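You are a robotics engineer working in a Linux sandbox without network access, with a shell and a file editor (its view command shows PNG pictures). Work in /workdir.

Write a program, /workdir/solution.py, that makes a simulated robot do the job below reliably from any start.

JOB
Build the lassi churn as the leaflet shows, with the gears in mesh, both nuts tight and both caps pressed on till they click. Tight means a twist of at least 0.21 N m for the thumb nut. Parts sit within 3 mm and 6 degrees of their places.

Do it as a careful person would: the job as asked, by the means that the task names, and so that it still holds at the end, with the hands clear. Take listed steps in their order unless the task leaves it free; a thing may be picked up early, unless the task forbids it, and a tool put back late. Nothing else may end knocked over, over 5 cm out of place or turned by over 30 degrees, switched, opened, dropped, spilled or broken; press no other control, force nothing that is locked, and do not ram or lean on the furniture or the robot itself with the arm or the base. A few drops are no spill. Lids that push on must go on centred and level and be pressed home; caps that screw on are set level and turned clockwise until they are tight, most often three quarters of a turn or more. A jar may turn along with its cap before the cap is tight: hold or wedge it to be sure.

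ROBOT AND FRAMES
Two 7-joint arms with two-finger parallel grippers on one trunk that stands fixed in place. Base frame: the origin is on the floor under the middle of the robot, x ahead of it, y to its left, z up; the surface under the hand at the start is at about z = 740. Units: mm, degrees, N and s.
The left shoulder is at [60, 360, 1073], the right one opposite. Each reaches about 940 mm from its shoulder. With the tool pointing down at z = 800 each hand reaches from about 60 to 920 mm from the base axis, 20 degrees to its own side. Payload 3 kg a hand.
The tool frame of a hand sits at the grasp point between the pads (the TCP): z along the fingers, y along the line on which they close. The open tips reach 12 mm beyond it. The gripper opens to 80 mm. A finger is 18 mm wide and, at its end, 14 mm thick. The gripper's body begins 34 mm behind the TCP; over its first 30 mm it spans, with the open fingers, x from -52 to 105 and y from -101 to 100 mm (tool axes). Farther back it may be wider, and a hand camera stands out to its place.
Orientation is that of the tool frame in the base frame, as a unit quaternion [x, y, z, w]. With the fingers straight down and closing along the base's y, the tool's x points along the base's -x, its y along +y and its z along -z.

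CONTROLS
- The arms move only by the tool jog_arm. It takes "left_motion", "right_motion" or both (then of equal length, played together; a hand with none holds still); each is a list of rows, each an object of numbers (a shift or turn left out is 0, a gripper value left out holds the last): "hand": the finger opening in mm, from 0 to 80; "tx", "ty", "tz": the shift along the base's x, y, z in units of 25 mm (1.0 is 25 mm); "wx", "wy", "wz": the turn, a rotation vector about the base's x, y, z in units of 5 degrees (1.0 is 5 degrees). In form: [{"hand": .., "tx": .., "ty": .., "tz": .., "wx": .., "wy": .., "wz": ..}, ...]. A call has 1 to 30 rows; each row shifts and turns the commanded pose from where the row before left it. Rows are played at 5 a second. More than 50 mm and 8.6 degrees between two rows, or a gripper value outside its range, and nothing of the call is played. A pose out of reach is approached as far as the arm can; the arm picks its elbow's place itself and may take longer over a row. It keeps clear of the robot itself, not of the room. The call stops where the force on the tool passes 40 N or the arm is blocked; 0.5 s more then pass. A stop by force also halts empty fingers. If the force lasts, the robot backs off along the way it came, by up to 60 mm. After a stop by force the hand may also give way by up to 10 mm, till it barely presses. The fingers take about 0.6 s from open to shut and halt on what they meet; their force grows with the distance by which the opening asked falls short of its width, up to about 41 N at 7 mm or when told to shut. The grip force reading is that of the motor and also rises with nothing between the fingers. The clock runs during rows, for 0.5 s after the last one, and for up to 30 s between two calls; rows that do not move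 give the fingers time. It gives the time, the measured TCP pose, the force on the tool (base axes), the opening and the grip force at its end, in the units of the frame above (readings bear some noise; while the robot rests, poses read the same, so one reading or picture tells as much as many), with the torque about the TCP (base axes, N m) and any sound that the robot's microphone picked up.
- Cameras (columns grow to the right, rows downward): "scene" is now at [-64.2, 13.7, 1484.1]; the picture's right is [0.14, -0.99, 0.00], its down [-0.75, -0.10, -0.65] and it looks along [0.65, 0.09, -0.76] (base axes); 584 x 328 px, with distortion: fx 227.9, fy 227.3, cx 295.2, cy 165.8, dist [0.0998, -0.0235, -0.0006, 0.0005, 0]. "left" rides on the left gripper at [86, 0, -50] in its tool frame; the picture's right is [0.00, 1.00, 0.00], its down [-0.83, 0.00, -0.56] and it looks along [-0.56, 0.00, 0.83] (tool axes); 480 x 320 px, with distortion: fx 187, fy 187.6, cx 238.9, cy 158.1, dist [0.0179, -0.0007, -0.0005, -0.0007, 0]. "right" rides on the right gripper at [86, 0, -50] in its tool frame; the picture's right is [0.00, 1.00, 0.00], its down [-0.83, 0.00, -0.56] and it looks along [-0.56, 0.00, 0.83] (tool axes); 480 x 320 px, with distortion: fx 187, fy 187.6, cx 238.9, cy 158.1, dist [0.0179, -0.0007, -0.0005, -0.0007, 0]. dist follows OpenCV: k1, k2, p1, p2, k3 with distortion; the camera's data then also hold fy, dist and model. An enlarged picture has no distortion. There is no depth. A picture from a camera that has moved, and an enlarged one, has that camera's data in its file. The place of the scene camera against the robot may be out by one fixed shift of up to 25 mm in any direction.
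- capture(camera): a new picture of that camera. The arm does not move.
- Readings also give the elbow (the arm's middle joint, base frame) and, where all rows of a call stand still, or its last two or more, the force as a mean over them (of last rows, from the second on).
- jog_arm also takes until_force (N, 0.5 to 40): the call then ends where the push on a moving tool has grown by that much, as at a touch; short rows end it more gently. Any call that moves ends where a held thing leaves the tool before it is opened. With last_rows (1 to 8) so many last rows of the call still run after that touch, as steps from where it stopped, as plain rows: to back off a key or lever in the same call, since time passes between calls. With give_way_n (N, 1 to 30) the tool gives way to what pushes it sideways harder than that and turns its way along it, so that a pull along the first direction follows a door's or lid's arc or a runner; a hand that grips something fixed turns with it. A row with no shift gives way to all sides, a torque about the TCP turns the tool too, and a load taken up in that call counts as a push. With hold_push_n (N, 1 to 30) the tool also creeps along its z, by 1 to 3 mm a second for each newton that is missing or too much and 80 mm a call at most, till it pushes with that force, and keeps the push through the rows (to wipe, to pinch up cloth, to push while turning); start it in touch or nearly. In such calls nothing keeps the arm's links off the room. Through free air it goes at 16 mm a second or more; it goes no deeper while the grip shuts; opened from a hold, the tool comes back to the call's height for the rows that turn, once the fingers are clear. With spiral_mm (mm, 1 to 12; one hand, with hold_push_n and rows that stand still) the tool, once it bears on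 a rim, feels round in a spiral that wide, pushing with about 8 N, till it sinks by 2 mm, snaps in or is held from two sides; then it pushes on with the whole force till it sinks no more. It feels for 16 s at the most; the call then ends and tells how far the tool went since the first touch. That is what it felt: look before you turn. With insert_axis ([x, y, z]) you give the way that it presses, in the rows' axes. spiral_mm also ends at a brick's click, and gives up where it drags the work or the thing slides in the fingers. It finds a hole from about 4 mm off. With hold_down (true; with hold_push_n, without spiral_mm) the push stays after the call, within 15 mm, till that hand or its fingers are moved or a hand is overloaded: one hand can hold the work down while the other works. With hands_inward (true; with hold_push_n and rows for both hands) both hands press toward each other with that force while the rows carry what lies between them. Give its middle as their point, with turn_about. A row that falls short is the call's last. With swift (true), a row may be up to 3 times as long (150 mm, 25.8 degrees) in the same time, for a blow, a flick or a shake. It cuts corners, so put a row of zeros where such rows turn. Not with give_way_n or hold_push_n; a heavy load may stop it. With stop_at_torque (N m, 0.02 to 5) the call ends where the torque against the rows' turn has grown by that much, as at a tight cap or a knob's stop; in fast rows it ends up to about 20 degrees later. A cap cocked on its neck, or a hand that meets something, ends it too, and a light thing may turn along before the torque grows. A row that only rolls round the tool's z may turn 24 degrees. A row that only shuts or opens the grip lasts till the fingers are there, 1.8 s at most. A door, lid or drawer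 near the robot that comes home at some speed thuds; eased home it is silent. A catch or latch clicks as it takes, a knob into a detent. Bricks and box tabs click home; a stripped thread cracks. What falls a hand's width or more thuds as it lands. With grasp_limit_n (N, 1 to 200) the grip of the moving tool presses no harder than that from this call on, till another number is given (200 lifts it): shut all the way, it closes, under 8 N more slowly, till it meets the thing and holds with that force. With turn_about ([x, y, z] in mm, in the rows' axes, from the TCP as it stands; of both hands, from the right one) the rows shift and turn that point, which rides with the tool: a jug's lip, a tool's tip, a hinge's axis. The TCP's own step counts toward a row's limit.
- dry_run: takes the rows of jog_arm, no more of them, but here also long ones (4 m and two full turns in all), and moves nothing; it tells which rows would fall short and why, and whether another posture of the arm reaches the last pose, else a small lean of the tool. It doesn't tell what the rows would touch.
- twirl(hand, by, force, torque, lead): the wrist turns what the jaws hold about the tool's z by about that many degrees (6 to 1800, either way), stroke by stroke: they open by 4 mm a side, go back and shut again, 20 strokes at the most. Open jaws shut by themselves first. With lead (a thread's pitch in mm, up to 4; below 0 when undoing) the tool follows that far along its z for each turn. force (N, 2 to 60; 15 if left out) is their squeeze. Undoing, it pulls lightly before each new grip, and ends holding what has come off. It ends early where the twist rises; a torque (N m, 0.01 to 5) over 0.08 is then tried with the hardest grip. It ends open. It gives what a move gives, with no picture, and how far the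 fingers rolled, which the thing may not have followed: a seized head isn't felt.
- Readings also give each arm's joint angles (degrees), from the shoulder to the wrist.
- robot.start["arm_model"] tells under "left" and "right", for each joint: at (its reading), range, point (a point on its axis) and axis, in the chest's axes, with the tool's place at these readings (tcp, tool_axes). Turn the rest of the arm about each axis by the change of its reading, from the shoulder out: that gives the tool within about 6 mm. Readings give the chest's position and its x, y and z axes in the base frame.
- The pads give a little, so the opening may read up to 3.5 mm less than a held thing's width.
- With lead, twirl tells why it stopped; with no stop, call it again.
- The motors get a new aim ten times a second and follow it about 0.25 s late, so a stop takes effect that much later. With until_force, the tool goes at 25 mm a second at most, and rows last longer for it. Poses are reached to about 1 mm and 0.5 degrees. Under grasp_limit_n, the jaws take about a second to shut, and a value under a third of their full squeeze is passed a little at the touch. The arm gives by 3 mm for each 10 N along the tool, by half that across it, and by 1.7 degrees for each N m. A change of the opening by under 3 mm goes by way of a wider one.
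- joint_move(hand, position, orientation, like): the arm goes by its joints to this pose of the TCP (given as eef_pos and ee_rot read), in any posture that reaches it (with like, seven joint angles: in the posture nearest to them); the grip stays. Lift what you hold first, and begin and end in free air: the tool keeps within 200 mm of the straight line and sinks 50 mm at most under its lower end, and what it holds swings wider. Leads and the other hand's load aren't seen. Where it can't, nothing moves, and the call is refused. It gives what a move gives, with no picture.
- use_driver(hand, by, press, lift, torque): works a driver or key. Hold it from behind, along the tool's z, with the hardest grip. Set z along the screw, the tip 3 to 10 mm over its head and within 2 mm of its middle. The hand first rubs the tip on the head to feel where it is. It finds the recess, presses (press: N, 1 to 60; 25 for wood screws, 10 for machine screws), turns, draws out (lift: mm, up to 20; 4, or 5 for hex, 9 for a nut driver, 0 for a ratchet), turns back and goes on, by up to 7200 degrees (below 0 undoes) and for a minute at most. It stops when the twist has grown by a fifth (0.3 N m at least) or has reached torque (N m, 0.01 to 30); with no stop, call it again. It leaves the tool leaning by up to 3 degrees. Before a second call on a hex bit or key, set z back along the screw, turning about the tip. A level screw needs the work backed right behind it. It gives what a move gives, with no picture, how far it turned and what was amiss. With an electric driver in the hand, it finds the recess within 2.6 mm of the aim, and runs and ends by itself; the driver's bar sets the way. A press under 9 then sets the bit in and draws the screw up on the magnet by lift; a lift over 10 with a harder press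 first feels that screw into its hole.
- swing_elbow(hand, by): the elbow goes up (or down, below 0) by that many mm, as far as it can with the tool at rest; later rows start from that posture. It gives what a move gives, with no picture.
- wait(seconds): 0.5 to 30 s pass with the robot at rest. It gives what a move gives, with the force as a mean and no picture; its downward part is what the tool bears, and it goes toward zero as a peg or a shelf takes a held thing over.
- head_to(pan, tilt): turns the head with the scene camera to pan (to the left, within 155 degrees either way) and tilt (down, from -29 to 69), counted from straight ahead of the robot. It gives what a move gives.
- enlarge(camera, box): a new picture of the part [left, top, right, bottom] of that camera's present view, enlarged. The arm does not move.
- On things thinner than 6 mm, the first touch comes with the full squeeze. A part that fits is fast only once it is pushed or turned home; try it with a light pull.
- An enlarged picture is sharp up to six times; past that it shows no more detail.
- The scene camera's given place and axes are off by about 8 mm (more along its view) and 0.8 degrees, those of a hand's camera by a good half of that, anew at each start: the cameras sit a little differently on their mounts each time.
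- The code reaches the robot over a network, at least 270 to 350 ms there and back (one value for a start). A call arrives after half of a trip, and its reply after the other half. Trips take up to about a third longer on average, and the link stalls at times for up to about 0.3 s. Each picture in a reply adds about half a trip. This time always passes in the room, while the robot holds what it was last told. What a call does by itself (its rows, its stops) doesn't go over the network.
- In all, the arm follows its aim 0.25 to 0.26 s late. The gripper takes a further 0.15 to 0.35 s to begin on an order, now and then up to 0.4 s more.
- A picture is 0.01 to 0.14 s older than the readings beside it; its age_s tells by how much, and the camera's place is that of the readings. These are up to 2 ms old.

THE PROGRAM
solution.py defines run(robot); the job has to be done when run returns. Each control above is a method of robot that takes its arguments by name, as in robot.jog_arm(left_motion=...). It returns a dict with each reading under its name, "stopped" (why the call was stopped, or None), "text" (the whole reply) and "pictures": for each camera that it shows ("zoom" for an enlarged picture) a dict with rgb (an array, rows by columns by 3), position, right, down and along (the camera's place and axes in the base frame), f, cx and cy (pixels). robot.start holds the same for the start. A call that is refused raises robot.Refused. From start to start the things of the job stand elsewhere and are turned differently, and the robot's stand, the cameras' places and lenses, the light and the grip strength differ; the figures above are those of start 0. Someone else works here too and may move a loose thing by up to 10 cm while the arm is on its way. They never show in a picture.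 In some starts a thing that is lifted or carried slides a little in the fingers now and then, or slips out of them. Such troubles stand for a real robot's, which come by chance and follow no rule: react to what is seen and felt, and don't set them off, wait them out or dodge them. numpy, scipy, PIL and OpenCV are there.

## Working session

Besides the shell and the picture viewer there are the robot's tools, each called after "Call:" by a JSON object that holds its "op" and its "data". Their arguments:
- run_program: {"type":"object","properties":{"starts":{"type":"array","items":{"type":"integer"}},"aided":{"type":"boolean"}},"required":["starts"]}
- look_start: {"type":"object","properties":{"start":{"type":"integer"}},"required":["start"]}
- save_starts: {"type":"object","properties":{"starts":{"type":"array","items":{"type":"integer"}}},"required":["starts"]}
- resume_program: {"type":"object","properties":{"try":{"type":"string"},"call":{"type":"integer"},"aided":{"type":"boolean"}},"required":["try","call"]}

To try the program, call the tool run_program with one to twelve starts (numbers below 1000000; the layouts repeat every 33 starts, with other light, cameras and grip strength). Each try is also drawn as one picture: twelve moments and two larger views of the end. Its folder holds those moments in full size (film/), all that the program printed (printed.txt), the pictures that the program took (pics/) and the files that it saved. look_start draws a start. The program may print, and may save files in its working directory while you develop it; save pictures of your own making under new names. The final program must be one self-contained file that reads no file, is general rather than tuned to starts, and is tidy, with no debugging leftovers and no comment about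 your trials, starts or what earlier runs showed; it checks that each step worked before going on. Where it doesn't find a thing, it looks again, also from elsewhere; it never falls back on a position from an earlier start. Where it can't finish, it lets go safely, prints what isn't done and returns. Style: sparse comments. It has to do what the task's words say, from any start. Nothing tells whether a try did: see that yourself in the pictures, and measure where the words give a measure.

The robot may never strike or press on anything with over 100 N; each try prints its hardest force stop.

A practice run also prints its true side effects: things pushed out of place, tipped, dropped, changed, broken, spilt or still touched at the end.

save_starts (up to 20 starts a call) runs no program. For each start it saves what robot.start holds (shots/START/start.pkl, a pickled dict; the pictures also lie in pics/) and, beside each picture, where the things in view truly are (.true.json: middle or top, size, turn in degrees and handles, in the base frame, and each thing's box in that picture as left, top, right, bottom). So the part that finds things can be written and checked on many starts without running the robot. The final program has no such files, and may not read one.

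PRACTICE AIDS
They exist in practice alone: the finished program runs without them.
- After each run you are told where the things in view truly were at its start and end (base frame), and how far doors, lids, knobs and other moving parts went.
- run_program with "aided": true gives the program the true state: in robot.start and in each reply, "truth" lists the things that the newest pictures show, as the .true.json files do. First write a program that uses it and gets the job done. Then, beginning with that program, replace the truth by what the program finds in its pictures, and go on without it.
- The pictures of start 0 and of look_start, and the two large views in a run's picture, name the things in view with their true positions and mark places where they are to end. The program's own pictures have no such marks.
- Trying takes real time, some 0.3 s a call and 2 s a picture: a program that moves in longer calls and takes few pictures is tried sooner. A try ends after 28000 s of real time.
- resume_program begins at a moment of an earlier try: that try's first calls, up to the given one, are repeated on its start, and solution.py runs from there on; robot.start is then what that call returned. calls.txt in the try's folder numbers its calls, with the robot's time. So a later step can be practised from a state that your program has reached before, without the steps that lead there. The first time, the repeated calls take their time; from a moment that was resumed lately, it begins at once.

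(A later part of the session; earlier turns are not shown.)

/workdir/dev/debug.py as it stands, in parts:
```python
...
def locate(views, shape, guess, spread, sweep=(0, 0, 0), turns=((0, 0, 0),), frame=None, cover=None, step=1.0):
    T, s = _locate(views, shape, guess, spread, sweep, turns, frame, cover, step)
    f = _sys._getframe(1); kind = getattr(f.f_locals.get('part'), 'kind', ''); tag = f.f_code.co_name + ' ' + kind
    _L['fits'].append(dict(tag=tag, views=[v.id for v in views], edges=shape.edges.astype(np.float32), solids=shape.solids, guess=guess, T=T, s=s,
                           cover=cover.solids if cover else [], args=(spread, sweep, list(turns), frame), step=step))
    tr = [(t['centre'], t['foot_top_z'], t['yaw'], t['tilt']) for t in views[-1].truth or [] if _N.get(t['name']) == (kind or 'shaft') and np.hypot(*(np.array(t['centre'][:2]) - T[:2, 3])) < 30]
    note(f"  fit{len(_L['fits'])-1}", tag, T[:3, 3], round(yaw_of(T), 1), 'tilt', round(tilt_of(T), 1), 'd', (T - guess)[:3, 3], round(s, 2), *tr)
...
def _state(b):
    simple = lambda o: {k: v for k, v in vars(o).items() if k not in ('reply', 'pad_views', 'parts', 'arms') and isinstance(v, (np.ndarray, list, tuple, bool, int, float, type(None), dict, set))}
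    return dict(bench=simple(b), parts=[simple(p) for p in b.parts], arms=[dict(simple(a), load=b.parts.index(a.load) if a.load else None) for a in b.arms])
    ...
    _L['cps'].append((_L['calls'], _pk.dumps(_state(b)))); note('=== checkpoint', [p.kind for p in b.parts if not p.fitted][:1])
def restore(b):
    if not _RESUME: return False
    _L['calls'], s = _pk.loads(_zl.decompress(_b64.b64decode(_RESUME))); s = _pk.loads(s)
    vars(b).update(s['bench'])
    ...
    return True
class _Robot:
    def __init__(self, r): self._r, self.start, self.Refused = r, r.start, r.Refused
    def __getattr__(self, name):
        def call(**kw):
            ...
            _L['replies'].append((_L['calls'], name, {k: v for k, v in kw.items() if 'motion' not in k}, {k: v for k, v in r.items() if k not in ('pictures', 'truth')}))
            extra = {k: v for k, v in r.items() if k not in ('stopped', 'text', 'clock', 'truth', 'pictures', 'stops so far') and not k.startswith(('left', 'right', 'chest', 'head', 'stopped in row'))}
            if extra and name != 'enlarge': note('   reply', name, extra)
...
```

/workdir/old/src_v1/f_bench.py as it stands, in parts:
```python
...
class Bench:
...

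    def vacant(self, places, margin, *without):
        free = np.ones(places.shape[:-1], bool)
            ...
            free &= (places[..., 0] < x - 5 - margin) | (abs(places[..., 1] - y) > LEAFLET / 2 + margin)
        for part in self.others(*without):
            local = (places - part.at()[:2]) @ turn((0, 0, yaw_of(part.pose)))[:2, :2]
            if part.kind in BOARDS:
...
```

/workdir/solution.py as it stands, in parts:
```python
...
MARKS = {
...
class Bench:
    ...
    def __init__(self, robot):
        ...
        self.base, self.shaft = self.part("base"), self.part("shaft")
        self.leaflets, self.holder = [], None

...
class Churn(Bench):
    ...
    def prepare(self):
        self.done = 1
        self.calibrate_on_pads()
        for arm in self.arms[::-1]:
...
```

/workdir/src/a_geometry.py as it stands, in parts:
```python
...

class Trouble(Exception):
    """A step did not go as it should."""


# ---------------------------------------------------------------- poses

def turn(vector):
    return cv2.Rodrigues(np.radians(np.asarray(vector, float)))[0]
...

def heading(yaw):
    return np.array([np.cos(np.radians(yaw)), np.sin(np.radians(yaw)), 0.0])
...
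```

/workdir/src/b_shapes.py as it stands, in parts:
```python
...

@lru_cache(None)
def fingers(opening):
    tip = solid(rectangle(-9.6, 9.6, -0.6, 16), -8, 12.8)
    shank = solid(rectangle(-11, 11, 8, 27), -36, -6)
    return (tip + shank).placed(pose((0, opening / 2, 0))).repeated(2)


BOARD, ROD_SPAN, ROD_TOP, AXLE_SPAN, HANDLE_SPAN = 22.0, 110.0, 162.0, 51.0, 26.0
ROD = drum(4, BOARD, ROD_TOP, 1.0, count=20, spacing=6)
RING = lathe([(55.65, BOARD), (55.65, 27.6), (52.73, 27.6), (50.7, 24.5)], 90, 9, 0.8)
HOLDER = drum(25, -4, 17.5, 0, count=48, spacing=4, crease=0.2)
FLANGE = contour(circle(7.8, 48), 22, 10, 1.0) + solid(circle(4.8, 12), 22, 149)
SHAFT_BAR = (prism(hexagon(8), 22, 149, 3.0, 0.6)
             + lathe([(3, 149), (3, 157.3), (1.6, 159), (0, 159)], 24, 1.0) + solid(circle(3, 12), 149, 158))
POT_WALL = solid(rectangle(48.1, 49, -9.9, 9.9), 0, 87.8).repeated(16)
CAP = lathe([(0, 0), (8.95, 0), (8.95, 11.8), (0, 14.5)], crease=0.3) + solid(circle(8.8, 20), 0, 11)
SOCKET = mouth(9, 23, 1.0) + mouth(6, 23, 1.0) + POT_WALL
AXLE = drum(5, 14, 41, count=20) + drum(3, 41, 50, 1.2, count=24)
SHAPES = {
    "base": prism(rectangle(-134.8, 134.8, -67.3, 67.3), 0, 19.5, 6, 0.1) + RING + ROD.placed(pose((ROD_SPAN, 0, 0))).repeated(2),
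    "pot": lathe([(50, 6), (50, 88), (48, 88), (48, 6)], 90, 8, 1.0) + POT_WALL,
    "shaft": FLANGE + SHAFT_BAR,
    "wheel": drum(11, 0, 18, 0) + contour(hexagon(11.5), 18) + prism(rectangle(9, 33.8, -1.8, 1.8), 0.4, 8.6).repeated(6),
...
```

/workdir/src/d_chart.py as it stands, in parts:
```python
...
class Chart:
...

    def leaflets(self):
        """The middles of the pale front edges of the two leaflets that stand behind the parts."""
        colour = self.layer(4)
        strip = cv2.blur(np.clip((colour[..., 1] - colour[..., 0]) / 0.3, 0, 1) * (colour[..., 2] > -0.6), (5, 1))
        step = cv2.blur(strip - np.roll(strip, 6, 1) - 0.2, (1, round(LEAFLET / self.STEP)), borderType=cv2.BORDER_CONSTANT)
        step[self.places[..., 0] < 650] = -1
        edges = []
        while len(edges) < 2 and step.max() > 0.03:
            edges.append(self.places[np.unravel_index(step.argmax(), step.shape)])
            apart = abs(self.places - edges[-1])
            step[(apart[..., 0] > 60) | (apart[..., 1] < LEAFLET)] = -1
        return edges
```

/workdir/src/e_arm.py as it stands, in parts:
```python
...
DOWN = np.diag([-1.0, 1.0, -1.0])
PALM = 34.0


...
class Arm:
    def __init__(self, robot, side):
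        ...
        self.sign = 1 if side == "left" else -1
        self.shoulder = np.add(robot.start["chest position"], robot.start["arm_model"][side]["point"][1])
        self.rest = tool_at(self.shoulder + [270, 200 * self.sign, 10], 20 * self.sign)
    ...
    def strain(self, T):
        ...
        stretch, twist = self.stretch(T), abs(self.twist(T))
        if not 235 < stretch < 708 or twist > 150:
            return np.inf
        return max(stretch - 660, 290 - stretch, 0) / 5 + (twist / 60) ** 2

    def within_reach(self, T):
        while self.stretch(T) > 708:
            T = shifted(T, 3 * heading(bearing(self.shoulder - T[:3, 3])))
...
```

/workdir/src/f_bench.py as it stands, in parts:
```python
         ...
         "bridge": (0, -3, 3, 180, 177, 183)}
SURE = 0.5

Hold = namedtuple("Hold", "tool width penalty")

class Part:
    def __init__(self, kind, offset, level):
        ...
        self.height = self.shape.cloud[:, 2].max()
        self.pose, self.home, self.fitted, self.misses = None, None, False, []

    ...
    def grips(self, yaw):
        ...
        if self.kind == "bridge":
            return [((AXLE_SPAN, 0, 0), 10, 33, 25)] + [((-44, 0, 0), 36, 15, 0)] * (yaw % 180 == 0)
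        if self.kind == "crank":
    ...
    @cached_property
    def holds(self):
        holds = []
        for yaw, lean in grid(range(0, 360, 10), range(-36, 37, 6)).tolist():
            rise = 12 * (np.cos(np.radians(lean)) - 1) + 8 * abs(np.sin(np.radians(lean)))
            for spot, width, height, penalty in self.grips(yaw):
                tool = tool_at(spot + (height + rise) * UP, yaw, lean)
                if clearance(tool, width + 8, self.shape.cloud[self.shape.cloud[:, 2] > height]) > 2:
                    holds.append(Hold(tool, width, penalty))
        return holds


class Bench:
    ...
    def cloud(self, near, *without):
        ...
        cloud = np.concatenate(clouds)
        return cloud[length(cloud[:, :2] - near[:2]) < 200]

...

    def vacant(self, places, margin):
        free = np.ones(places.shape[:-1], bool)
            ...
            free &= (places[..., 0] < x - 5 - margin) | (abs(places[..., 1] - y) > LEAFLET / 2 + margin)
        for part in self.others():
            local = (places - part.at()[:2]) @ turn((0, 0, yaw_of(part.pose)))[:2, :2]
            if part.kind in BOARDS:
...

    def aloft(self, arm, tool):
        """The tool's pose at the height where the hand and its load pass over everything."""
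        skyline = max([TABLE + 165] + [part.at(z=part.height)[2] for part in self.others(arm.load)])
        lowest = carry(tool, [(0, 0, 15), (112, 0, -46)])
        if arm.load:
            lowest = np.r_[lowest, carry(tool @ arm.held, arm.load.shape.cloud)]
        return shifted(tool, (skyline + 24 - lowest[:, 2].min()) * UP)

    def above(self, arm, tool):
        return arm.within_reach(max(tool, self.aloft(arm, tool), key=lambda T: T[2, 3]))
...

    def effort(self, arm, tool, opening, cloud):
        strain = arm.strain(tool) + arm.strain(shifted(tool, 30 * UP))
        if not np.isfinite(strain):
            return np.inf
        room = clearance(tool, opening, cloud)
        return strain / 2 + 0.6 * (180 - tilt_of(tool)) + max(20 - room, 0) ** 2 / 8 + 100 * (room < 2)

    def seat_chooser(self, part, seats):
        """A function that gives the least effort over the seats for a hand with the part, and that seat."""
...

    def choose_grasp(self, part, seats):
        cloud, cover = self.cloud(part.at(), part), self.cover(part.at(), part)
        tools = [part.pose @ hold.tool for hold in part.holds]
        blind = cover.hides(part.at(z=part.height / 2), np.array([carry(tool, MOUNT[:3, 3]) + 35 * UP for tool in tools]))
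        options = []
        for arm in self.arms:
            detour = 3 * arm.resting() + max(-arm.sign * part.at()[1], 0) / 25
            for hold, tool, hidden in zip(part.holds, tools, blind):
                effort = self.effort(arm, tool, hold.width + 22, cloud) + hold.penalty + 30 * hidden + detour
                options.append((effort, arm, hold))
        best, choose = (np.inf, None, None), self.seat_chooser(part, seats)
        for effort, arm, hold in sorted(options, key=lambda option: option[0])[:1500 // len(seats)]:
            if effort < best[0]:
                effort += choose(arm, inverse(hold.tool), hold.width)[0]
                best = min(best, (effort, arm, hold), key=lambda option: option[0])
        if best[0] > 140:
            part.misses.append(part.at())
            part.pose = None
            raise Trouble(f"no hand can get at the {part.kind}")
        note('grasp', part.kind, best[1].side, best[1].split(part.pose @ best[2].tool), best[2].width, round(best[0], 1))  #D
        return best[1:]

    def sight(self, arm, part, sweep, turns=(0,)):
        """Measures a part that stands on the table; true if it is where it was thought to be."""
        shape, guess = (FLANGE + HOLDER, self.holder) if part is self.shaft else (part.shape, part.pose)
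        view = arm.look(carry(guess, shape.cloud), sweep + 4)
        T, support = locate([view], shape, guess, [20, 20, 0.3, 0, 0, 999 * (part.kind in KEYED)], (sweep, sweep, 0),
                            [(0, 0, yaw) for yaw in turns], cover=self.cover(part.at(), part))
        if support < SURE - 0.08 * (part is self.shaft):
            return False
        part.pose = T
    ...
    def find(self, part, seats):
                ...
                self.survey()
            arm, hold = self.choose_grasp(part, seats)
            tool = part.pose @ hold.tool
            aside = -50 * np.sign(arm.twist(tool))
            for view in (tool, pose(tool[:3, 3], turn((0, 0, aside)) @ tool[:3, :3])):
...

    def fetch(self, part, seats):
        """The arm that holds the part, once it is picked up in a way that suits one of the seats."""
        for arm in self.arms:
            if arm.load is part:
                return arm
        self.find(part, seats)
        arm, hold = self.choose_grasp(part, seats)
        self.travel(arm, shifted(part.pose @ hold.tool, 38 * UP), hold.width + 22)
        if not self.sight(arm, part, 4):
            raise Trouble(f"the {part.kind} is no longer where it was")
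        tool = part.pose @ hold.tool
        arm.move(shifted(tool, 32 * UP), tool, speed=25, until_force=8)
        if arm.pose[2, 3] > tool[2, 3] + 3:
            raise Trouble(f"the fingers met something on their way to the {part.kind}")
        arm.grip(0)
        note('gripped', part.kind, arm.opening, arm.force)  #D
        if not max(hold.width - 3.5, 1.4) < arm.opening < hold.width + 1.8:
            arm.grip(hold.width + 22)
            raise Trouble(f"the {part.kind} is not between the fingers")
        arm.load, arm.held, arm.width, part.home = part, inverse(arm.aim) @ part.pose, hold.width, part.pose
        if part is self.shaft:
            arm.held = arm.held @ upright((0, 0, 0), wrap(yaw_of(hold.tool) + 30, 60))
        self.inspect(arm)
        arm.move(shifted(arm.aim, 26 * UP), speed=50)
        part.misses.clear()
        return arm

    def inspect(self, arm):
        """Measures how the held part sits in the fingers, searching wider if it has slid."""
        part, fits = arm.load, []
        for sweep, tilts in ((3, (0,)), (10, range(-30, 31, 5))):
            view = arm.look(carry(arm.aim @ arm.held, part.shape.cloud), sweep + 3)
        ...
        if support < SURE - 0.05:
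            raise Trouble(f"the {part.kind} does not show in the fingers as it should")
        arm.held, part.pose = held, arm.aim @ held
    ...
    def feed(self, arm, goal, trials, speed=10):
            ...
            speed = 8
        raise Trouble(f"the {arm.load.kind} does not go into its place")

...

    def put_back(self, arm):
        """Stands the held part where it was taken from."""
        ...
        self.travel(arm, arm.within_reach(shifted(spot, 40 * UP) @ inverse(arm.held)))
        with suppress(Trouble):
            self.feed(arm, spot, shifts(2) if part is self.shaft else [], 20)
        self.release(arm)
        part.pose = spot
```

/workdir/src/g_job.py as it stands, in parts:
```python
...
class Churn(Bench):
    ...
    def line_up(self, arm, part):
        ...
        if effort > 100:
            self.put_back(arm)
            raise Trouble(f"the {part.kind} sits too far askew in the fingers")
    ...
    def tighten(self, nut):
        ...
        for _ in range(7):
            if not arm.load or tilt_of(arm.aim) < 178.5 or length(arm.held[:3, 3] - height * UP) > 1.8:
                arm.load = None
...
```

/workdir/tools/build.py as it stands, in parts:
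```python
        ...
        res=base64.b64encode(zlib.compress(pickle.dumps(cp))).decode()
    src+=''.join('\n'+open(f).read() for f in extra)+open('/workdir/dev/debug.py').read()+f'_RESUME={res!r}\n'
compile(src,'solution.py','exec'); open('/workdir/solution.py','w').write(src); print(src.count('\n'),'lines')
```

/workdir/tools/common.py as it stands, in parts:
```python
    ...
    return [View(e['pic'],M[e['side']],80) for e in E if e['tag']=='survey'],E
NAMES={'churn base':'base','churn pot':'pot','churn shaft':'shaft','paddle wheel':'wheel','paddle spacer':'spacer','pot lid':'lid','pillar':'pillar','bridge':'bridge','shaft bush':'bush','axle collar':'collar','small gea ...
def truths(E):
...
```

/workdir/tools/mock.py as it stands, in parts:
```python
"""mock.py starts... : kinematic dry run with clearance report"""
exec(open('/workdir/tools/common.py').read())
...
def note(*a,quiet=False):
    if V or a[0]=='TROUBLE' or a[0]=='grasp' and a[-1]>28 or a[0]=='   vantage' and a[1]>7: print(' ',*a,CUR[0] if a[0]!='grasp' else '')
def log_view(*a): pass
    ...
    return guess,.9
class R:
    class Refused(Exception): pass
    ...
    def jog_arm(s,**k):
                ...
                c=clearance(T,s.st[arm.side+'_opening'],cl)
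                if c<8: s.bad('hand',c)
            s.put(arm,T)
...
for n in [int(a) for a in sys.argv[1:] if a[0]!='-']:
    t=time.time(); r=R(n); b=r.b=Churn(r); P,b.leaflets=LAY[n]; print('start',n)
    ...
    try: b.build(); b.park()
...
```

View /workdir/view/a.png

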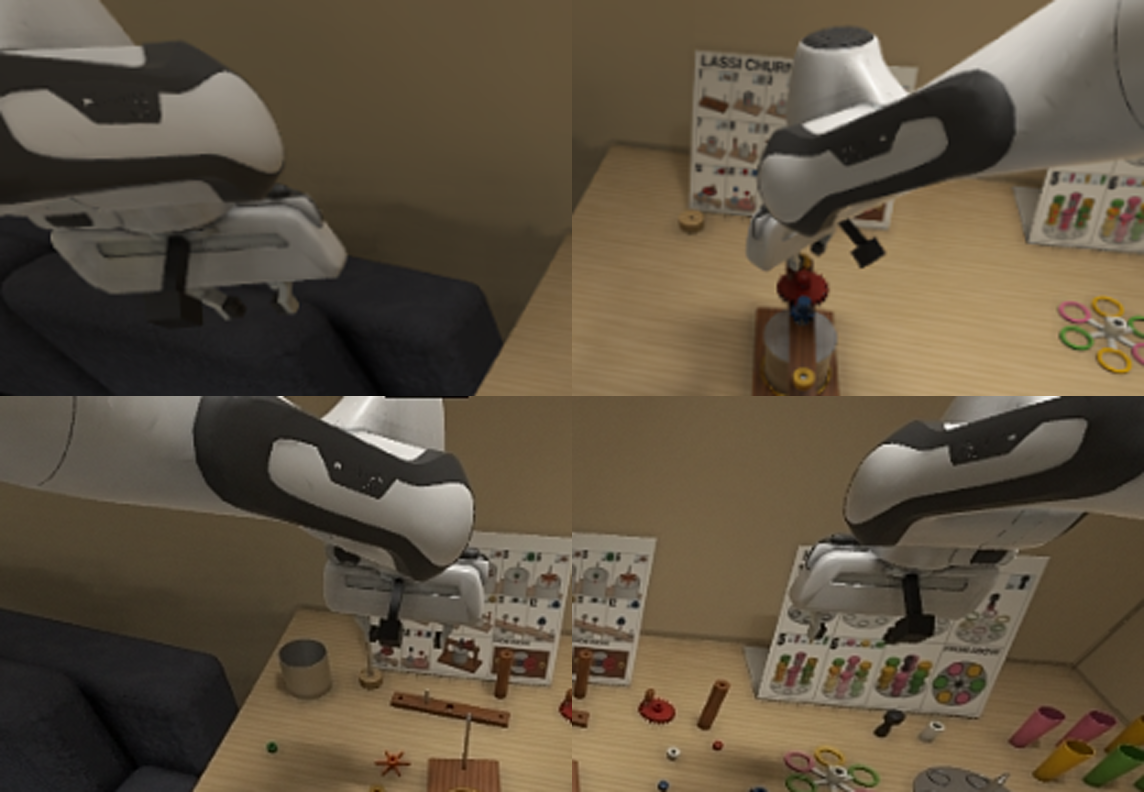

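```bash
cd /workdir && python3 - <<'E'
import sys; sys.path.insert(0,'tools')
from ed import *
redef('clearance','''
@lru_cache(None)
def hand_boxes(gap):
    """One half of the hand: pad, finger, body, its thick middle, plug, camera and wrist."""
    return np.array([[(-9.5, gap, -7), (9.5, gap + 15, 12)], [(-11, gap + 6, -PALM), (11, gap + 27, -7)],
                     [(-20, 0, -100), (20, 103, -PALM)], [(-32, 0, -100), (32, 75, -PALM)],
                     [(-53, 0, -80), (0, 17, -43)], [(0, 0, -100), (112, 15, -46)], [(-50, 0, -260), (50, 92, -100)]])


def clearance(tool, opening, cloud):
    """The least distance from the hand to a cloud of points; below zero where they overlap."""
    local = carry(inverse(tool), cloud)
    local[:, 1] = abs(local[:, 1])
    local = local[(abs(local[:, 0] - 30) < 110) & (local[:, 1] < 130) & (local[:, 2] < 40)]
    boxes = hand_boxes(round(opening) / 2)
    outside = np.maximum(boxes[:, :1] - local, local - boxes[:, 1:])
    return (length(np.maximum(outside, 0)) + np.minimum(outside.max(-1), 0)).min(initial=30)


def hand_bottom(tool):
    return carry(tool, [(112, 0, -46), (-53, 0, -43), (-32, 0, -PALM)])[:, 2].min()
''')
redef('stretch','''
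    def wrist(self, T):
        """The way from the shoulder to the wrist joint."""
        flange = T[:3, 3] - 207 * T[:3, 2] - self.shoulder
        return flange - 88 * unit(flange - T[:3, 2] * (flange @ T[:3, 2]))

    def stretch(self, T):
        return length(self.wrist(T))

    def forearm_clearance(self, T, cloud):
        wrist = self.wrist(T)
        ahead, left = unit(wrist), heading(bearing(wrist) + 90)
        along = (wrist @ wrist + UPPER_ARM ** 2 - FOREARM ** 2) / (2 * length(wrist))
        elbow = along * ahead + np.sqrt(max(UPPER_ARM ** 2 - along ** 2, 0)) * unit(UP - ahead * ahead[2])
        share, inward = FOREARM_BALLS.T[..., None]
        balls = self.shoulder + wrist + share * (elbow - wrist) - inward * (1 - share) * self.sign * left
        cloud = cloud[cloud[:, 2] > balls[:, 2].min() - 90]
        return length(cloud - balls[:, None]).min(initial=90) - 58
''')
rep('PALM = 34.0\n','PALM, UPPER_ARM, FOREARM = 34.0, 327.0, 393.0\nFOREARM_BALLS = grid((-0.1, 0, 0.15, 0.3, 0.45, 0.6), (0, 38, 76))\n')
rep('twist > 150','twist > 156')
rep('Hold = namedtuple("Hold", "tool width penalty")','# Holds of one family differ only by a turn that leaves the part looking the same.\nHold = namedtuple("Hold", "tool width penalty family")')
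redef('holds','''
    def holds(self):
        holds = []
        for yaw, lean in grid(range(0, 360, 10), range(-48, 49, 6)).tolist():
            rise = 12 * (np.cos(np.radians(lean)) - 1) + 8 * abs(np.sin(np.radians(lean)))
            for index, (spot, width, height, penalty) in enumerate(self.grips(yaw)):
                tool = tool_at(spot + (height + rise) * UP, yaw, lean)
                if clearance(tool, width + 8, self.shape.cloud[self.shape.cloud[:, 2] > height]) > 2:
                    holds.append(Hold(tool, width, penalty, (index, lean, yaw * (self.kind in KEYED))))
        return holds
''')
rep('return cloud[length(cloud[:, :2] - near[:2]) < 200]','return cloud[length(cloud[:, :2] - near[:2]) < 150 + 2 * (cloud[:, 2] - TABLE)]')
redef('effort','''
    def effort(self, arm, tool, opening, cloud):
        strain = arm.strain(tool)
        if not np.isfinite(strain) or arm.stretch(shifted(tool, 35 * UP)) > REACH or hand_bottom(tool) < TABLE + 5:
            return np.inf
        room = min(clearance(tool, opening, cloud), arm.forearm_clearance(tool, cloud), hand_bottom(tool) - TABLE + 5)
        return strain + 0.6 * (180 - tilt_of(tool)) + max(20 - room, 0) ** 2 / 8 + 100 * (room < 2)
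''')
rep('235 < stretch < 708','235 < stretch < REACH')
rep('self.stretch(T) > 708','self.stretch(T) > REACH')
rep('PALM, UPPER_ARM, FOREARM = 34.0, 327.0, 393.0','PALM, UPPER_ARM, FOREARM, REACH = 34.0, 327.0, 393.0, 708.0')
redef('choose_grasp','''
    def choose_grasp(self, part, seats):
        """The best arm and hold, and whether the part should be set down and taken anew on its way."""
        cloud, cover = self.cloud(part.at(), part), self.cover(part.at(), part)
        tools = [part.pose @ hold.tool for hold in part.holds]
        blind = cover.hides(part.at(z=part.height / 2), np.array([carry(tool, MOUNT[:3, 3]) + 35 * UP for tool in tools]))
        options = []
        for arm in self.arms:
            detour = 3 * arm.resting() + max(-arm.sign * part.at()[1], 0) / 25
            for hold, tool, hidden in zip(part.holds, tools, blind):
                effort = self.effort(arm, tool, hold.width + 22, cloud) + hold.penalty + 30 * hidden + detour
                options.append((effort, arm, hold))
        choose, onward = self.seat_chooser(part, seats), {}
        regrasp = np.inf if part.staged or part.kind in ("shaft", "bridge") else 30
        best = np.inf, None, None, False
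        for effort, arm, hold in sorted(options, key=lambda option: option[0]):
            if effort < min(best[0], 140):
                key = arm, hold.family
                if key not in onward:
                    askew = part.kind == "nut" and tilt_of(hold.tool) < 179
                    onward[key] = choose(arm, inverse(hold.tool), hold.width)[0] + 50 * askew
                option = effort + min(onward[key], regrasp), arm, hold, onward[key] > regrasp
                best = min(best, option, key=lambda option: option[0])
        if best[0] > 170:
            part.misses.append(part.at())
            part.pose = None
            raise Trouble(f"no hand can get at the {part.kind}")
        note('grasp', part.kind, best[1].side, best[1].split(part.pose @ best[2].tool), best[2].width, 'STAGE' * int(best[3]), round(best[0], 1))  #D
        return best[1:]
''')
rep('self.pose, self.home, self.fitted, self.misses = None, None, False, []','self.pose, self.home, self.misses = None, None, []\n        self.staged = self.fitted = False')
rep('''            arm, hold = self.choose_grasp(part, seats)
            tool = part.pose @ hold.tool
''','''            arm, hold, _ = self.choose_grasp(part, seats)
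            tool = part.pose @ hold.tool
''')
redef('fetch','''
    def fetch(self, part, seats):
        """The arm that holds the part, once it is picked up in a way that suits one of the seats."""
        while not any(arm.load for arm in self.arms):
            self.find(part, seats)
            arm, hold, regrasp = self.choose_grasp(part, seats)
            self.pick(arm, part, hold)
            if regrasp:
                self.set_down(arm)
        return next(arm for arm in self.arms if arm.load)

    def pick(self, arm, part, hold):
        self.travel(arm, shifted(part.pose @ hold.tool, 35 * UP), hold.width + 22)
        if not self.sight(arm, part, 4):
            raise Trouble(f"the {part.kind} is no longer where it was")
        tool = part.pose @ hold.tool
        arm.move(shifted(tool, 31 * UP), tool, speed=25, until_force=8)
        if arm.pose[2, 3] > tool[2, 3] + 3:
            raise Trouble(f"the fingers met something on their way to the {part.kind}")
        arm.grip(0)
        note('gripped', part.kind, arm.opening, arm.force)  #D
        if not max(hold.width - 3.5, 1.4) < arm.opening < hold.width + 1.8:
            arm.grip(hold.width + 22)
            raise Trouble(f"the {part.kind} is not between the fingers")
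        arm.load, arm.held, arm.width, part.home = part, inverse(arm.aim) @ part.pose, hold.width, part.pose
        if part is self.shaft:
            arm.held = arm.held @ upright((0, 0, 0), wrap(yaw_of(hold.tool) + 30, 60))
        self.inspect(arm)
        part.misses.clear()
        arm.move(shifted(arm.aim, 26 * UP), speed=50)
''')
redef('put_back','''
    def free_spots(self, part):
        """Places for a part in the middle of the table, those farthest from anything tall first."""
        places = grid(range(440, 721, 20), range(-260, 421, 20), (TABLE,))
        places = places[self.vacant(places[:, :2], part.look.spread + 25, part)]
        tall = np.concatenate([carry(other.pose, other.shape.cloud[::5]) for other in self.others(part)])
        room = length(places[:, None, :2] - tall[tall[:, 2] > TABLE + 45, :2]).min(1)
        return places[np.argsort(0.1 * length(places - self.base.at()) - np.minimum(room, 160))]

    def set_down(self, arm):
        """Stands the held part on a free spot, or else where it was taken from."""
        part, best = arm.load, (np.inf, arm.load.home)
        places = [] if part is self.shaft else list(self.free_spots(part)[:60:4])
        for place in places + [part.home[:3, 3]]:
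            yaws = (0,) if part.kind == "bridge" else range(0, 360, 15)
            spots = [upright(place, yaw_of(part.home) + yaw) for yaw in yaws]
            best = min(best, self.seat_chooser(part, spots)(arm, arm.held, arm.width), key=lambda option: option[0])
            if best[0] < 8 + 0.6 * (180 - tilt_of(arm.held)):
                break
        note('set down', part.kind, best[1][:3, 3], round(best[0], 1))  #D
        self.travel(arm, arm.within_reach(shifted(best[1], 35 * UP) @ inverse(arm.held)))
        with suppress(Trouble):
            self.inspect(arm)
        with suppress(Trouble):
            self.feed(arm, best[1], shifts(2) if part is self.shaft else [], 20)
        self.release(arm)
        part.pose, part.staged = best[1], True
''')
rep('self.put_back(arm)','self.set_down(arm)',0)
rep('def vacant(self, places, margin):','def vacant(self, places, margin, *without):')
rep('''        for part in self.others():
            local = (places''','''        for part in self.others(*without):
            local = (places''')
rep('''class Trouble(Exception):
    """A step did not go as it should."""
''','''class Trouble(Exception):
    """A step did not go as it should."""


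class Hitch(Trouble):
    """A trouble that leaves the part in the hand."""
''')
rep('''        with suppress(Trouble):
            self.inspect(arm)
        with suppress(Trouble):
''','''        with suppress(Hitch):
            self.inspect(arm)
        with suppress(Hitch):
''')
rep('raise Trouble(f"the {part.kind} does not show in the fingers','raise Hitch(f"the {part.kind} does not show in the fingers')
rep('raise Trouble(f"the {arm.load.kind} does not go into','raise Hitch(f"the {arm.load.kind} does not go into')
redef('aloft','''
    def aloft(self, arm, tool):
        """The tool's pose at the height where the hand and its load pass over everything."""
        skyline = max([TABLE + 165] + [part.at(z=part.height)[2] for part in self.others(arm.load)])
        lowest = min(tool[2, 3] - 15, hand_bottom(tool))
        if arm.load:
            lowest = min(lowest, carry(tool @ arm.held, arm.load.shape.cloud)[:, 2].min())
        return shifted(tool, (skyline + 24 - lowest) * UP)
''')
E
python3 - <<'E'
s=open('/workdir/tools/mock.py').read()
s=s.replace("a[0]=='TROUBLE'","a[0] in('TROUBLE','set down')").replace("a[-1]>28","a[-1]>35 and sys._getframe(2).f_code.co_name=='fetch'")
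s=s.replace("if c<8: s.bad('hand',c)","if c<7: s.bad('hand',c)\n                c=arm.forearm_clearance(T,cl)\n                if c<10: s.bad('arm',c)\n                if arm.load and length(d)>8 and (len(cl:=cl[length((cl-s.b.base.at())[:,:2])>150])):\n                    c=length(cl[:,None]-carry(T@arm.held,arm.load.shape.cloud[::9])).min()\n                    if c<12: s.bad('load',c)")
s=s.replace("class R:","def survey(s): raise SystemError\nChurn.survey=survey\nclass R:").replace("except Trouble as e","except (Trouble,SystemError) as e")
open('/workdir/tools/mock.py','w').write(s)
E
cat > tools/mockall <<'E'
#!/bin/bash
cd /workdir; export OMP_NUM_THREADS=1; python3 tools/mock.py 0 1 2 3 4 5 6 7 > /tmp/m1 2>&1 & python3 tools/mock.py 8 9 10 11 12 13 14 18 > /tmp/m2 2>&1; wait; cat /tmp/m1 /tmp/m2 | sed 's/  */ /g' | cut -c1-200
E
chmod +x tools/mockall; tools/mockall
```

```text
start 0
 time 1054 calls 326 cpu 48 
start 1
 time 1038 calls 322 cpu 51 bridge/hand:4
start 2
 time 1033 calls 324 cpu 53 
start 3
 time 1051 calls 324 cpu 44 
start 4
 time 1057 calls 327 cpu 45 
start 5
 grasp bridge left [838. 178. 774. -2. -6. -23.] 10 41.5 
 TROUBLE no hand can get at the pinion pinion
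 FAILED 
 time 884 calls 248 cpu 32 
start 6
 time 1028 calls 323 cpu 46 
start 7
 time 1067 calls 327 cpu 45 bridge/hand:4
start 8
 grasp crank right [ 932. -361. 784. -8. -41. 169.] 16.5 100.0 
 time 1022 calls 322 cpu 47 
start 9
 TROUBLE no hand can get at the collar collar
 FAILED 
 time 821 calls 209 cpu 29 
start 10
 grasp nut left [ 645. -143. 756. 0. 0. -80.] 28 41.9 
 time 1038 calls 324 cpu 46 nut/arm:5
start 11
 grasp pillar right [ 916. -336. 851. 4. -24. 10.] 28 36.4 
 time 1033 calls 322 cpu 38 bridge/hand:4
start 12
 time 1047 calls 325 cpu 54 bridge/hand:4 collar/hand:3
start 13
 grasp spacer left [842. 421. 756. -21. -12. -60.] 20 48.9 
 set down nut [680. -20. 740.] 0.0 nut
 time 1080 calls 340 cpu 51 wheel/fold:-6
start 14
 grasp bridge left [ 712. 106. 774. -2. 6. -164.] 10 36.7 
 grasp crank right [ 844. -226. 783. -2. -6. -21.] 16.5 37.5 
 time 1058 calls 327 cpu 46 
start 18
 grasp red cap left [ 792. 42. 757. -24. 4. -100.] 18 52.0 
 time 1058 calls 326 cpu 39 
```

```bash
cd /workdir && cat > tools/hard.py <<'E'
exec(open('/workdir/tools/mock.py').read().split('for n in [int')[0])
for a in sys.argv[1:]:
    n,kind=a.split(':'); n=int(n); r=R(n); b=r.b=Churn(r); P,b.leaflets=LAY[n]
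    for p,(T,y) in zip(b.parts,P): p.pose=upright(T[:3,3],y)
    b.holder=b.shaft.pose; part=b.part(kind.replace('_',' '))
    for p in b.parts[1:b.parts.index(part)]: p.pose=b.base.pose@pose((p.offset,0,p.level))
    cloud=b.cloud(part.at(),part); O=[]; print(a,part.at(),yaw_of(part.pose),b.leaflets)
    for arm in b.arms:
        for h in part.holds:
            t=part.pose@h.tool
            if arm.stretch(t)<716:
                c=(clearance(t,h.width+22,cloud),arm.forearm_clearance(t,cloud),hand_bottom(t)-TABLE)
                O.append((min(c),arm.side,h.width,h.family[1],round(arm.split(t)[5]),'tw',round(arm.twist(t)),'st',round(arm.stretch(t)),np.array(c),round(b.effort(arm,t,h.width+22,cloud),0)))
    O.sort(key=lambda o:-o[0])
    for o in O[:7]: print('  ',*o[1:])
E
python3 tools/hard.py 5:pinion 8:crank 9:collar 10:nut 18:red_cap
```

```text
5:pinion [ 930. -176.  740.] 62.0 [array([885., 112.], dtype=float32), array([ 891., -563.], dtype=float32)]
8:crank [ 912. -377.  740.] 39.0 [array([886., -28.], dtype=float32), array([ 886., -650.], dtype=float32)]
   right 16.5 -48 169 tw 124 st 694 [10. 32. 33.] 53.0
   right 16.5 -42 169 tw 124 st 697 [ 9. 32. 41.] 52.0
   right 16.5 30 -21 tw -66 st 714 [ 7. 32. 28.] inf
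   right 16.5 -30 159 tw 114 st 714 [ 7. 32. 55.] inf
   right 16.5 36 -21 tw -66 st 706 [ 5. 32. 16.] 59.0
   right 16.5 -36 159 tw 114 st 706 [ 5. 32. 48.] 62.0
   right 16.5 36 -11 tw -56 st 702 [ 4. 32. 16.] 62.0
9:collar [ 890. -233.  740.] 0.0 [array([828.,  28.], dtype=float32), array([ 838., -650.], dtype=float32)]
   right 24 -42 230 tw 176 st 690 [ 8. 32. 12.] inf
   right 24 -36 230 tw 176 st 695 [ 6. 32. 20.] inf
   right 24 -48 220 tw 166 st 677 [ 6. 18.  5.] inf
   right 24 -48 230 tw 176 st 686 [11. 27.  5.] inf
   right 24 -48 -120 tw -174 st 699 [ 6. 32.  5.] inf
   right 24 -42 -120 tw -174 st 702 [ 3. 32. 12.] inf
   right 24 -42 220 tw 166 st 681 [ 2. 32. 12.] inf
10:nut [ 645. -143.  740.] 0.0 [array([838.,  25.], dtype=float32), array([ 838., -650.], dtype=float32)]
   left 28 6 -220 tw -134 st 713 [28. 21. 50.] inf
   left 28 6 -210 tw -124 st 713 [24. 21. 50.] inf
   left 28 6 -230 tw -144 st 713 [29. 21. 50.] inf
   left 28 6 -240 tw -154 st 712 [24. 20. 50.] inf
   left 28 6 -200 tw -114 st 712 [19. 20. 50.] inf
   right 28 18 150 tw 85 st 589 [20. 18. 27.] 13.0
   left 28 6 -250 tw -164 st 710 [18. 19. 50.] inf
18:red_cap [792.  42. 740.] 0.0 [array([936.,  25.], dtype=float32), array([ 934., -650.], dtype=float32)]
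   left 18 -30 80 tw 149 st 706 [30. 27. 28.] 33.0
   left 18 -36 80 tw 149 st 707 [30. 32. 21.] 37.0
   left 18 -24 80 tw 149 st 707 [30. 20. 35.] 30.0
   left 18 -36 90 tw 159 st 689 [24. 16. 21.] inf
   left 18 -18 80 tw 149 st 708 [30. 14. 39.] inf
   left 18 18 -100 tw -31 st 708 [28. 14. 26.] inf
   left 18 -42 80 tw 149 st 708 [30. 32. 14.] 41.0
```

```bash
cd /workdir && python3 - <<'E'
import sys,pickle; sys.path.insert(0,'tools')
from truth import truth
for s in (5,38,71,11,44): print(s,[(t['centre']) for t in truth(s) if t['name'] in('small gear','churn base')],pickle.load(open(f'shots/{s}/start.pkl','rb'))['chest position'])
from ed import *
rep('Hold = namedtuple("Hold", "tool width penalty family")','Hold = namedtuple("Hold", "tool opening held width penalty family")')
rep('[((-44, 0, 0), 36, 15, 0)]','[((-46, 0, 0), 36, 16.5, 0)]')
redef('holds','''
    def holds(self):
        """Ways to take the part; at a pinch by the very tips, or off the middle so that one finger draws it in."""
        holds, points = [], self.shape.cloud
        for yaw, lean in grid(range(0, 360, 10), range(-48, 49, 6)).tolist():
            rise = 12 * (np.cos(np.radians(lean)) - 1) + 8 * abs(np.sin(np.radians(lean)))
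            for index, (spot, width, height, penalty) in enumerate(self.grips(yaw)):
                for short in (0, 6) if abs(lean) >= 30 else (0,):
                    tool = tool_at(spot + (height + rise) * UP - short * np.sign(lean) * heading(yaw), yaw, lean)
                    if clearance(tool, width + 8, points[points[:, 2] > height]) < 2:
                        continue
                    for side in (0,) if self.kind in UNSTEADY else (0, -1, 1):
                        holds.append(Hold(tool @ pose((0, side * (34 - width / 2), 0)), 80 if side else width + 22,
                                          inverse(tool), width, penalty + 2 * short + 22 * abs(side),
                                          (index, lean, short, yaw * (self.kind in KEYED))))
        return holds
''')
rep('SURE = 0.5\n','UNSTEADY = ("pot", "shaft", "pillar", "bridge", "bush", "crank")\nSURE = 0.5\n')
rep('''def heading(yaw):''','''def lean_of(tool):
    return 180 - tilt_of(tool)


def heading(yaw):''')
redef('choose_grasp','''
    def choose_grasp(self, part, seats):
        """The best arm and hold, and whether the part should be set down and taken anew on its way."""
        cloud, cover = self.cloud(part.at(), part), self.cover(part.at(), part)
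        choose, onward = self.seat_chooser(part, seats), {}
        regrasp = np.inf if part.staged or part.kind in ("shaft", "bridge") else 28
        detours = {arm: 3 * arm.resting() + max(-arm.sign * part.at()[1], 0) / 25 for arm in self.arms}
        best = 190, None, None, False
        for hold in sorted(part.holds, key=lambda hold: hold.penalty + LEAN_COST * lean_of(hold.tool)):
            if hold.penalty + LEAN_COST * lean_of(hold.tool) > best[0]:
                break
            tool = part.pose @ hold.tool
            for arm in self.arms:
                effort = self.effort(arm, tool, hold.opening, cloud) + hold.penalty + detours[arm]
                if effort > min(best[0], 140):
                    continue
                effort += 30 * cover.hides(carry(tool, MOUNT[:3, 3]) + 35 * UP, part.at(z=part.height / 2)[None])[0]
                key = arm, hold.family
                if key not in onward:
                    askew = lean_of(hold.tool) > (1 if part.kind == "nut" else 20)
                    onward[key] = choose(arm, hold.held, hold.width)[0] + 30 * askew
                option = effort + min(onward[key], regrasp), arm, hold, onward[key] > regrasp
                best = min(best, option, key=lambda option: option[0])
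        if best[1] is None:
            part.misses.append(part.at())
            part.pose = None
            raise Trouble(f"no hand can get at the {part.kind}")
        note('grasp', part.kind, best[1].side, best[1].split(part.pose @ best[2].tool), best[2].width, best[2].opening, best[2].family[1:3], 'STAGE' * int(best[3]), round(best[0], 1))  #D
        return best[1:]
''')
rep('0.6 * (180 - tilt_of(tool))','LEAN_COST * lean_of(tool)')
rep('0.6 * (180 - tilt_of(arm.held))','LEAN_COST * lean_of(arm.held)')
rep('tilt_of(arm.aim) < 178.5','lean_of(arm.aim) > 1.5')
rep('SURE = 0.5\n','SURE, LEAN_COST = 0.5, 0.6\n')
rep('35 * UP), hold.width + 22)','35 * UP), hold.opening)')
rep('arm.grip(hold.width + 22)','arm.grip(hold.opening)')
rep('part, inverse(arm.aim) @ part.pose, hold.width','part, hold.held, hold.width')
rep('.min(initial=90) - 58','.min(initial=100) - 66')
rep('balls[:, 2].min() - 90','balls[:, 2].min() - 100')
rep('34.0, 327.0, 393.0, 708.0','34.0, 327.0, 393.0, 713.0')
rep('return max(stretch - 660, 290 - stretch, 0) / 5 + (twist / 60) ** 2','return max(stretch - 660, 290 - stretch, 0) / 5 + 3 * max(stretch - 705, 0) + (twist / 60) ** 2')
redef('leaflets','''
    def leaflets(self):
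        """The middles of the pale front edges of the two leaflets that stand behind the parts."""
        colour, span = self.layer(4), round(LEAFLET / self.STEP)
        strip = cv2.blur(np.clip((colour[..., 1] - colour[..., 0]) / 0.3, 0, 1) * (colour[..., 2] > -0.6), (5, 1))
        step = cv2.blur(np.pad(strip - np.roll(strip, 6, 1) - 0.2, ((span, span), (0, 0))), (1, span))
        places = self.CORNER + self.STEP * (np.dstack(np.indices(step.shape)[::-1]) - [0, span])
        step[places[..., 0] < 650] = -1
        edges = []
        while len(edges) < 2 and step.max() > 0.03:
            edges.append(places[np.unravel_index(step.argmax(), step.shape)])
            apart = abs(places - edges[-1])
            step[(apart[..., 0] > 60) | (apart[..., 1] < LEAFLET)] = -1
        return edges
''')
E
cat > tools/t13.py <<'E'
exec(open('/workdir/tools/common.py').read())
LAY=pickle.load(open('/workdir/view/layouts.pkl','rb'))
for d,vs,tr in surveys():
    s=int(d.split('start')[-1]); L=Chart(vs).leaflets(); LAY[s]=(LAY[s][0],L); print(s,np.array(L).astype(int).tolist(),end='; ')
pickle.dump(LAY,open('/workdir/view/layouts.pkl','wb'))
E
python3 tools/t13.py; sed -i 's/>712/>715/; s/712-/715-/' tools/mock.py; tools/mockall
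```

```text
5 [[665.0, 97.0, 821.0], [926.0, -176.0, 750.0]] [-0.1, -0.2, 1073.0]
38 [[665.0, 97.0, 821.0], [927.0, -176.0, 750.0]] [-0.0, -0.0, 1072.9]
71 [[665.0, 97.0, 821.0], [926.0, -176.0, 750.0]] [0.1, -0.0, 1073.0]
11 [[533.0, -57.0, 821.0], [540.0, -261.0, 750.0]] [0.1, 0.1, 1073.1]
44 [[533.0, -57.0, 821.0], [540.0, -261.0, 750.0]] [0.2, -0.1, 1072.9]
0 [[832, -614], [835, 74]]; 11 [[883, -30], [888, -713]]; 18 [[936, 25], [934, -662]]; 5 [[885, 112], [891, -563]]; 1 [[835, 74], [838, -617]]; 10 [[838, 25], [838, -665]]; 12 [[834, 73], [834, -615]]; 13 [[835, 175], [835, -515]]; 14 [[838, -513], [840, 176]]; 2 [[837, 74], [838, -614]]; 3 [[841, 23], [840, -663]]; 4 [[835, 127], [835, -563]]; 6 [[834, 133], [834, -563]]; 7 [[835, 178], [838, -513]]; 8 [[886, -27], [886, -717]]; 9 [[828, 28], [838, -666]]; start 0
 time 1054 calls 326 cpu 13 
start 1
 time 1038 calls 322 cpu 13 bridge/hand:6
start 2
 time 1037 calls 324 cpu 27 
start 3
 time 1051 calls 324 cpu 13 
start 4
 time 1057 calls 327 cpu 17 
start 5
 grasp bridge left [838. 178. 774. -2. -6. -23.] 10 32 (6, 0) 55.0 
 grasp pinion right [ 913. -160. 766. 22. -36. 212.] 22 80 (-42, 6) STAGE 147.9 
 set down pinion [460. 160. 740.] 25.4 pinion
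 grasp red cap right [790. -88. 756. 5. 3. 120.] 18 40 (6, 0) 45.7 
 time 1071 calls 339 cpu 31 bridge/arm:9 pinion/hand:3 pinion/arm:3 red cap/arm:9
start 6
 time 1028 calls 323 cpu 15 
start 7
 grasp spacer left [578. 296. 756. -3. 18. 10.] 20 42 (-18, 0) 36.7 
 time 1066 calls 327 cpu 24 spacer/arm:9 bridge/hand:6
start 8
 grasp crank right [ 912. -377. 766. 10. -28. 19.] 22 44 (30, 0) STAGE 56.6 
 set down crank [ 440. -220. 740.] 20.8 crank
 time 1061 calls 336 cpu 22 
start 9
 grasp bridge left [714. -33. 774. 6. 2. -72.] 10 32 (-6, 0) 39.7 
 grasp collar right [ 869. -225. 756. 23. -8. 70.] 24 80 (24, 0) STAGE 116.2 
 set down collar [440. 260. 740.] 15.5 collar
 grasp red cap right [776. -94. 756. 1. 6. -10.] 18 80 (-6, 0) 68.5 
 time 1078 calls 339 cpu 29 collar/hand:5 red cap/arm:9
start 10
 grasp nut right [ 645. -143. 757. 6. 17. 160.] 28 50 (18, 0) STAGE 44.5 
 set down nut [520. 320. 740.] 17.2 nut
 time 1080 calls 339 cpu 29 
start 11
 grasp pillar right [ 916. -336. 851. 4. -24. 10.] 28 50 (24, 0) STAGE 50.0 
 set down pillar [440. 180. 740.] 14.4 pillar
 time 1076 calls 338 cpu 18 bridge/hand:6
start 12
 time 1047 calls 325 cpu 20 bridge/hand:6 collar/hand:3
start 13
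 grasp spacer left [818. 417. 756. -18. -3. -80.] 20 80 (18, 0) 51.5 
 set down nut [680. -20. 740.] 0.0 nut
 time 1079 calls 340 cpu 23 wheel/fold:-6
start 14
 grasp bridge left [ 712. 106. 774. 1. 6. -194.] 10 32 (6, 0) 38.9 
 grasp crank right [ 844. -226. 783. -2. -12. -11.] 16.5 38.5 (12, 0) STAGE 60.0 
 set down crank [440. -20. 740.] 7.2 crank
 time 1093 calls 341 cpu 19 
start 18
 grasp spacer left [754. 56. 755. 2. 6. -20.] 20 42 (-6, 0) 44.6 
 grasp red cap left [ 792. 42. 757. -24. 4. -100.] 18 40 (24, 0) STAGE 65.0 
 set down red cap [620. 220. 740.] 14.6 red cap
 time 1086 calls 339 cpu 30 spacer/arm:5
```

```bash
cd /workdir && python3 - <<'E'
s=open('dev/debug.py').read()
s=s.replace("""kind = getattr(f.f_locals.get('part'), 'kind', ''); tag = f.f_code.co_name + ' ' + kind""",
"""kind = getattr(f.f_locals.get('part') or f.f_locals.get('nut'), 'kind', '') or ''.join(k for k, m in MARKS.items() if m is f.f_locals.get('mark')); tag = f.f_code.co_name + ' ' + kind""")
s=s.replace("== (kind or 'shaft') and","== (kind or 'base') and")
s=s.replace("""            extra = {""","""            _watch(r)
            extra = {""")
s=s.replace("class _Robot:","""_B, _SEEN = [], {}
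def _watch(r):
    loads = [a.load.kind for b in _B for a in b.arms if a.load]
    for t in r.get('truth') or []:
        if 'centre' not in t: continue
        k, c = _N.get(t['name'], t['name']), np.array(t['centre']); old = _SEEN.setdefault(k, [])
        i = min(range(len(old)), key=lambda i: length(old[i] - c), default=None)
        if i is None or length(old[i] - c) > 20 and len(old) < (2 if k in ('wheel', 'nut', 'pillar') else 1): old.append(c); continue
        if length(old[i] - c) > 5 and k not in loads and (c[2] < 775 or length((c - _SEEN.get('base', [c * 0])[0])[:2]) > 125 or k == 'base'): note('MOVED', k, old[i], c, t['yaw'], t['tilt'])
        old[i] = c
class _Robot:""")
s=s.replace("def restore(b):\n","def restore(b):\n    _B.append(b)\n")
s=s.replace("('reply', 'pad_views', 'parts', 'arms')","('reply', 'pad_views', 'parts', 'arms', 'holds')")
open('dev/debug.py','w').write(s)
import sys; sys.path.insert(0,'tools')
from ed import *
rep('''        self.done = 1
''','')
rep('self.leaflets, self.holder = [], None','self.leaflets, self.holder, self.done = [], None, 1')
E
python3 tools/build.py dev; python3 -m pyflakes solution.py 2>&1 | head
```

```text
1499 lines
python3.13: No module named pyflakes
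```

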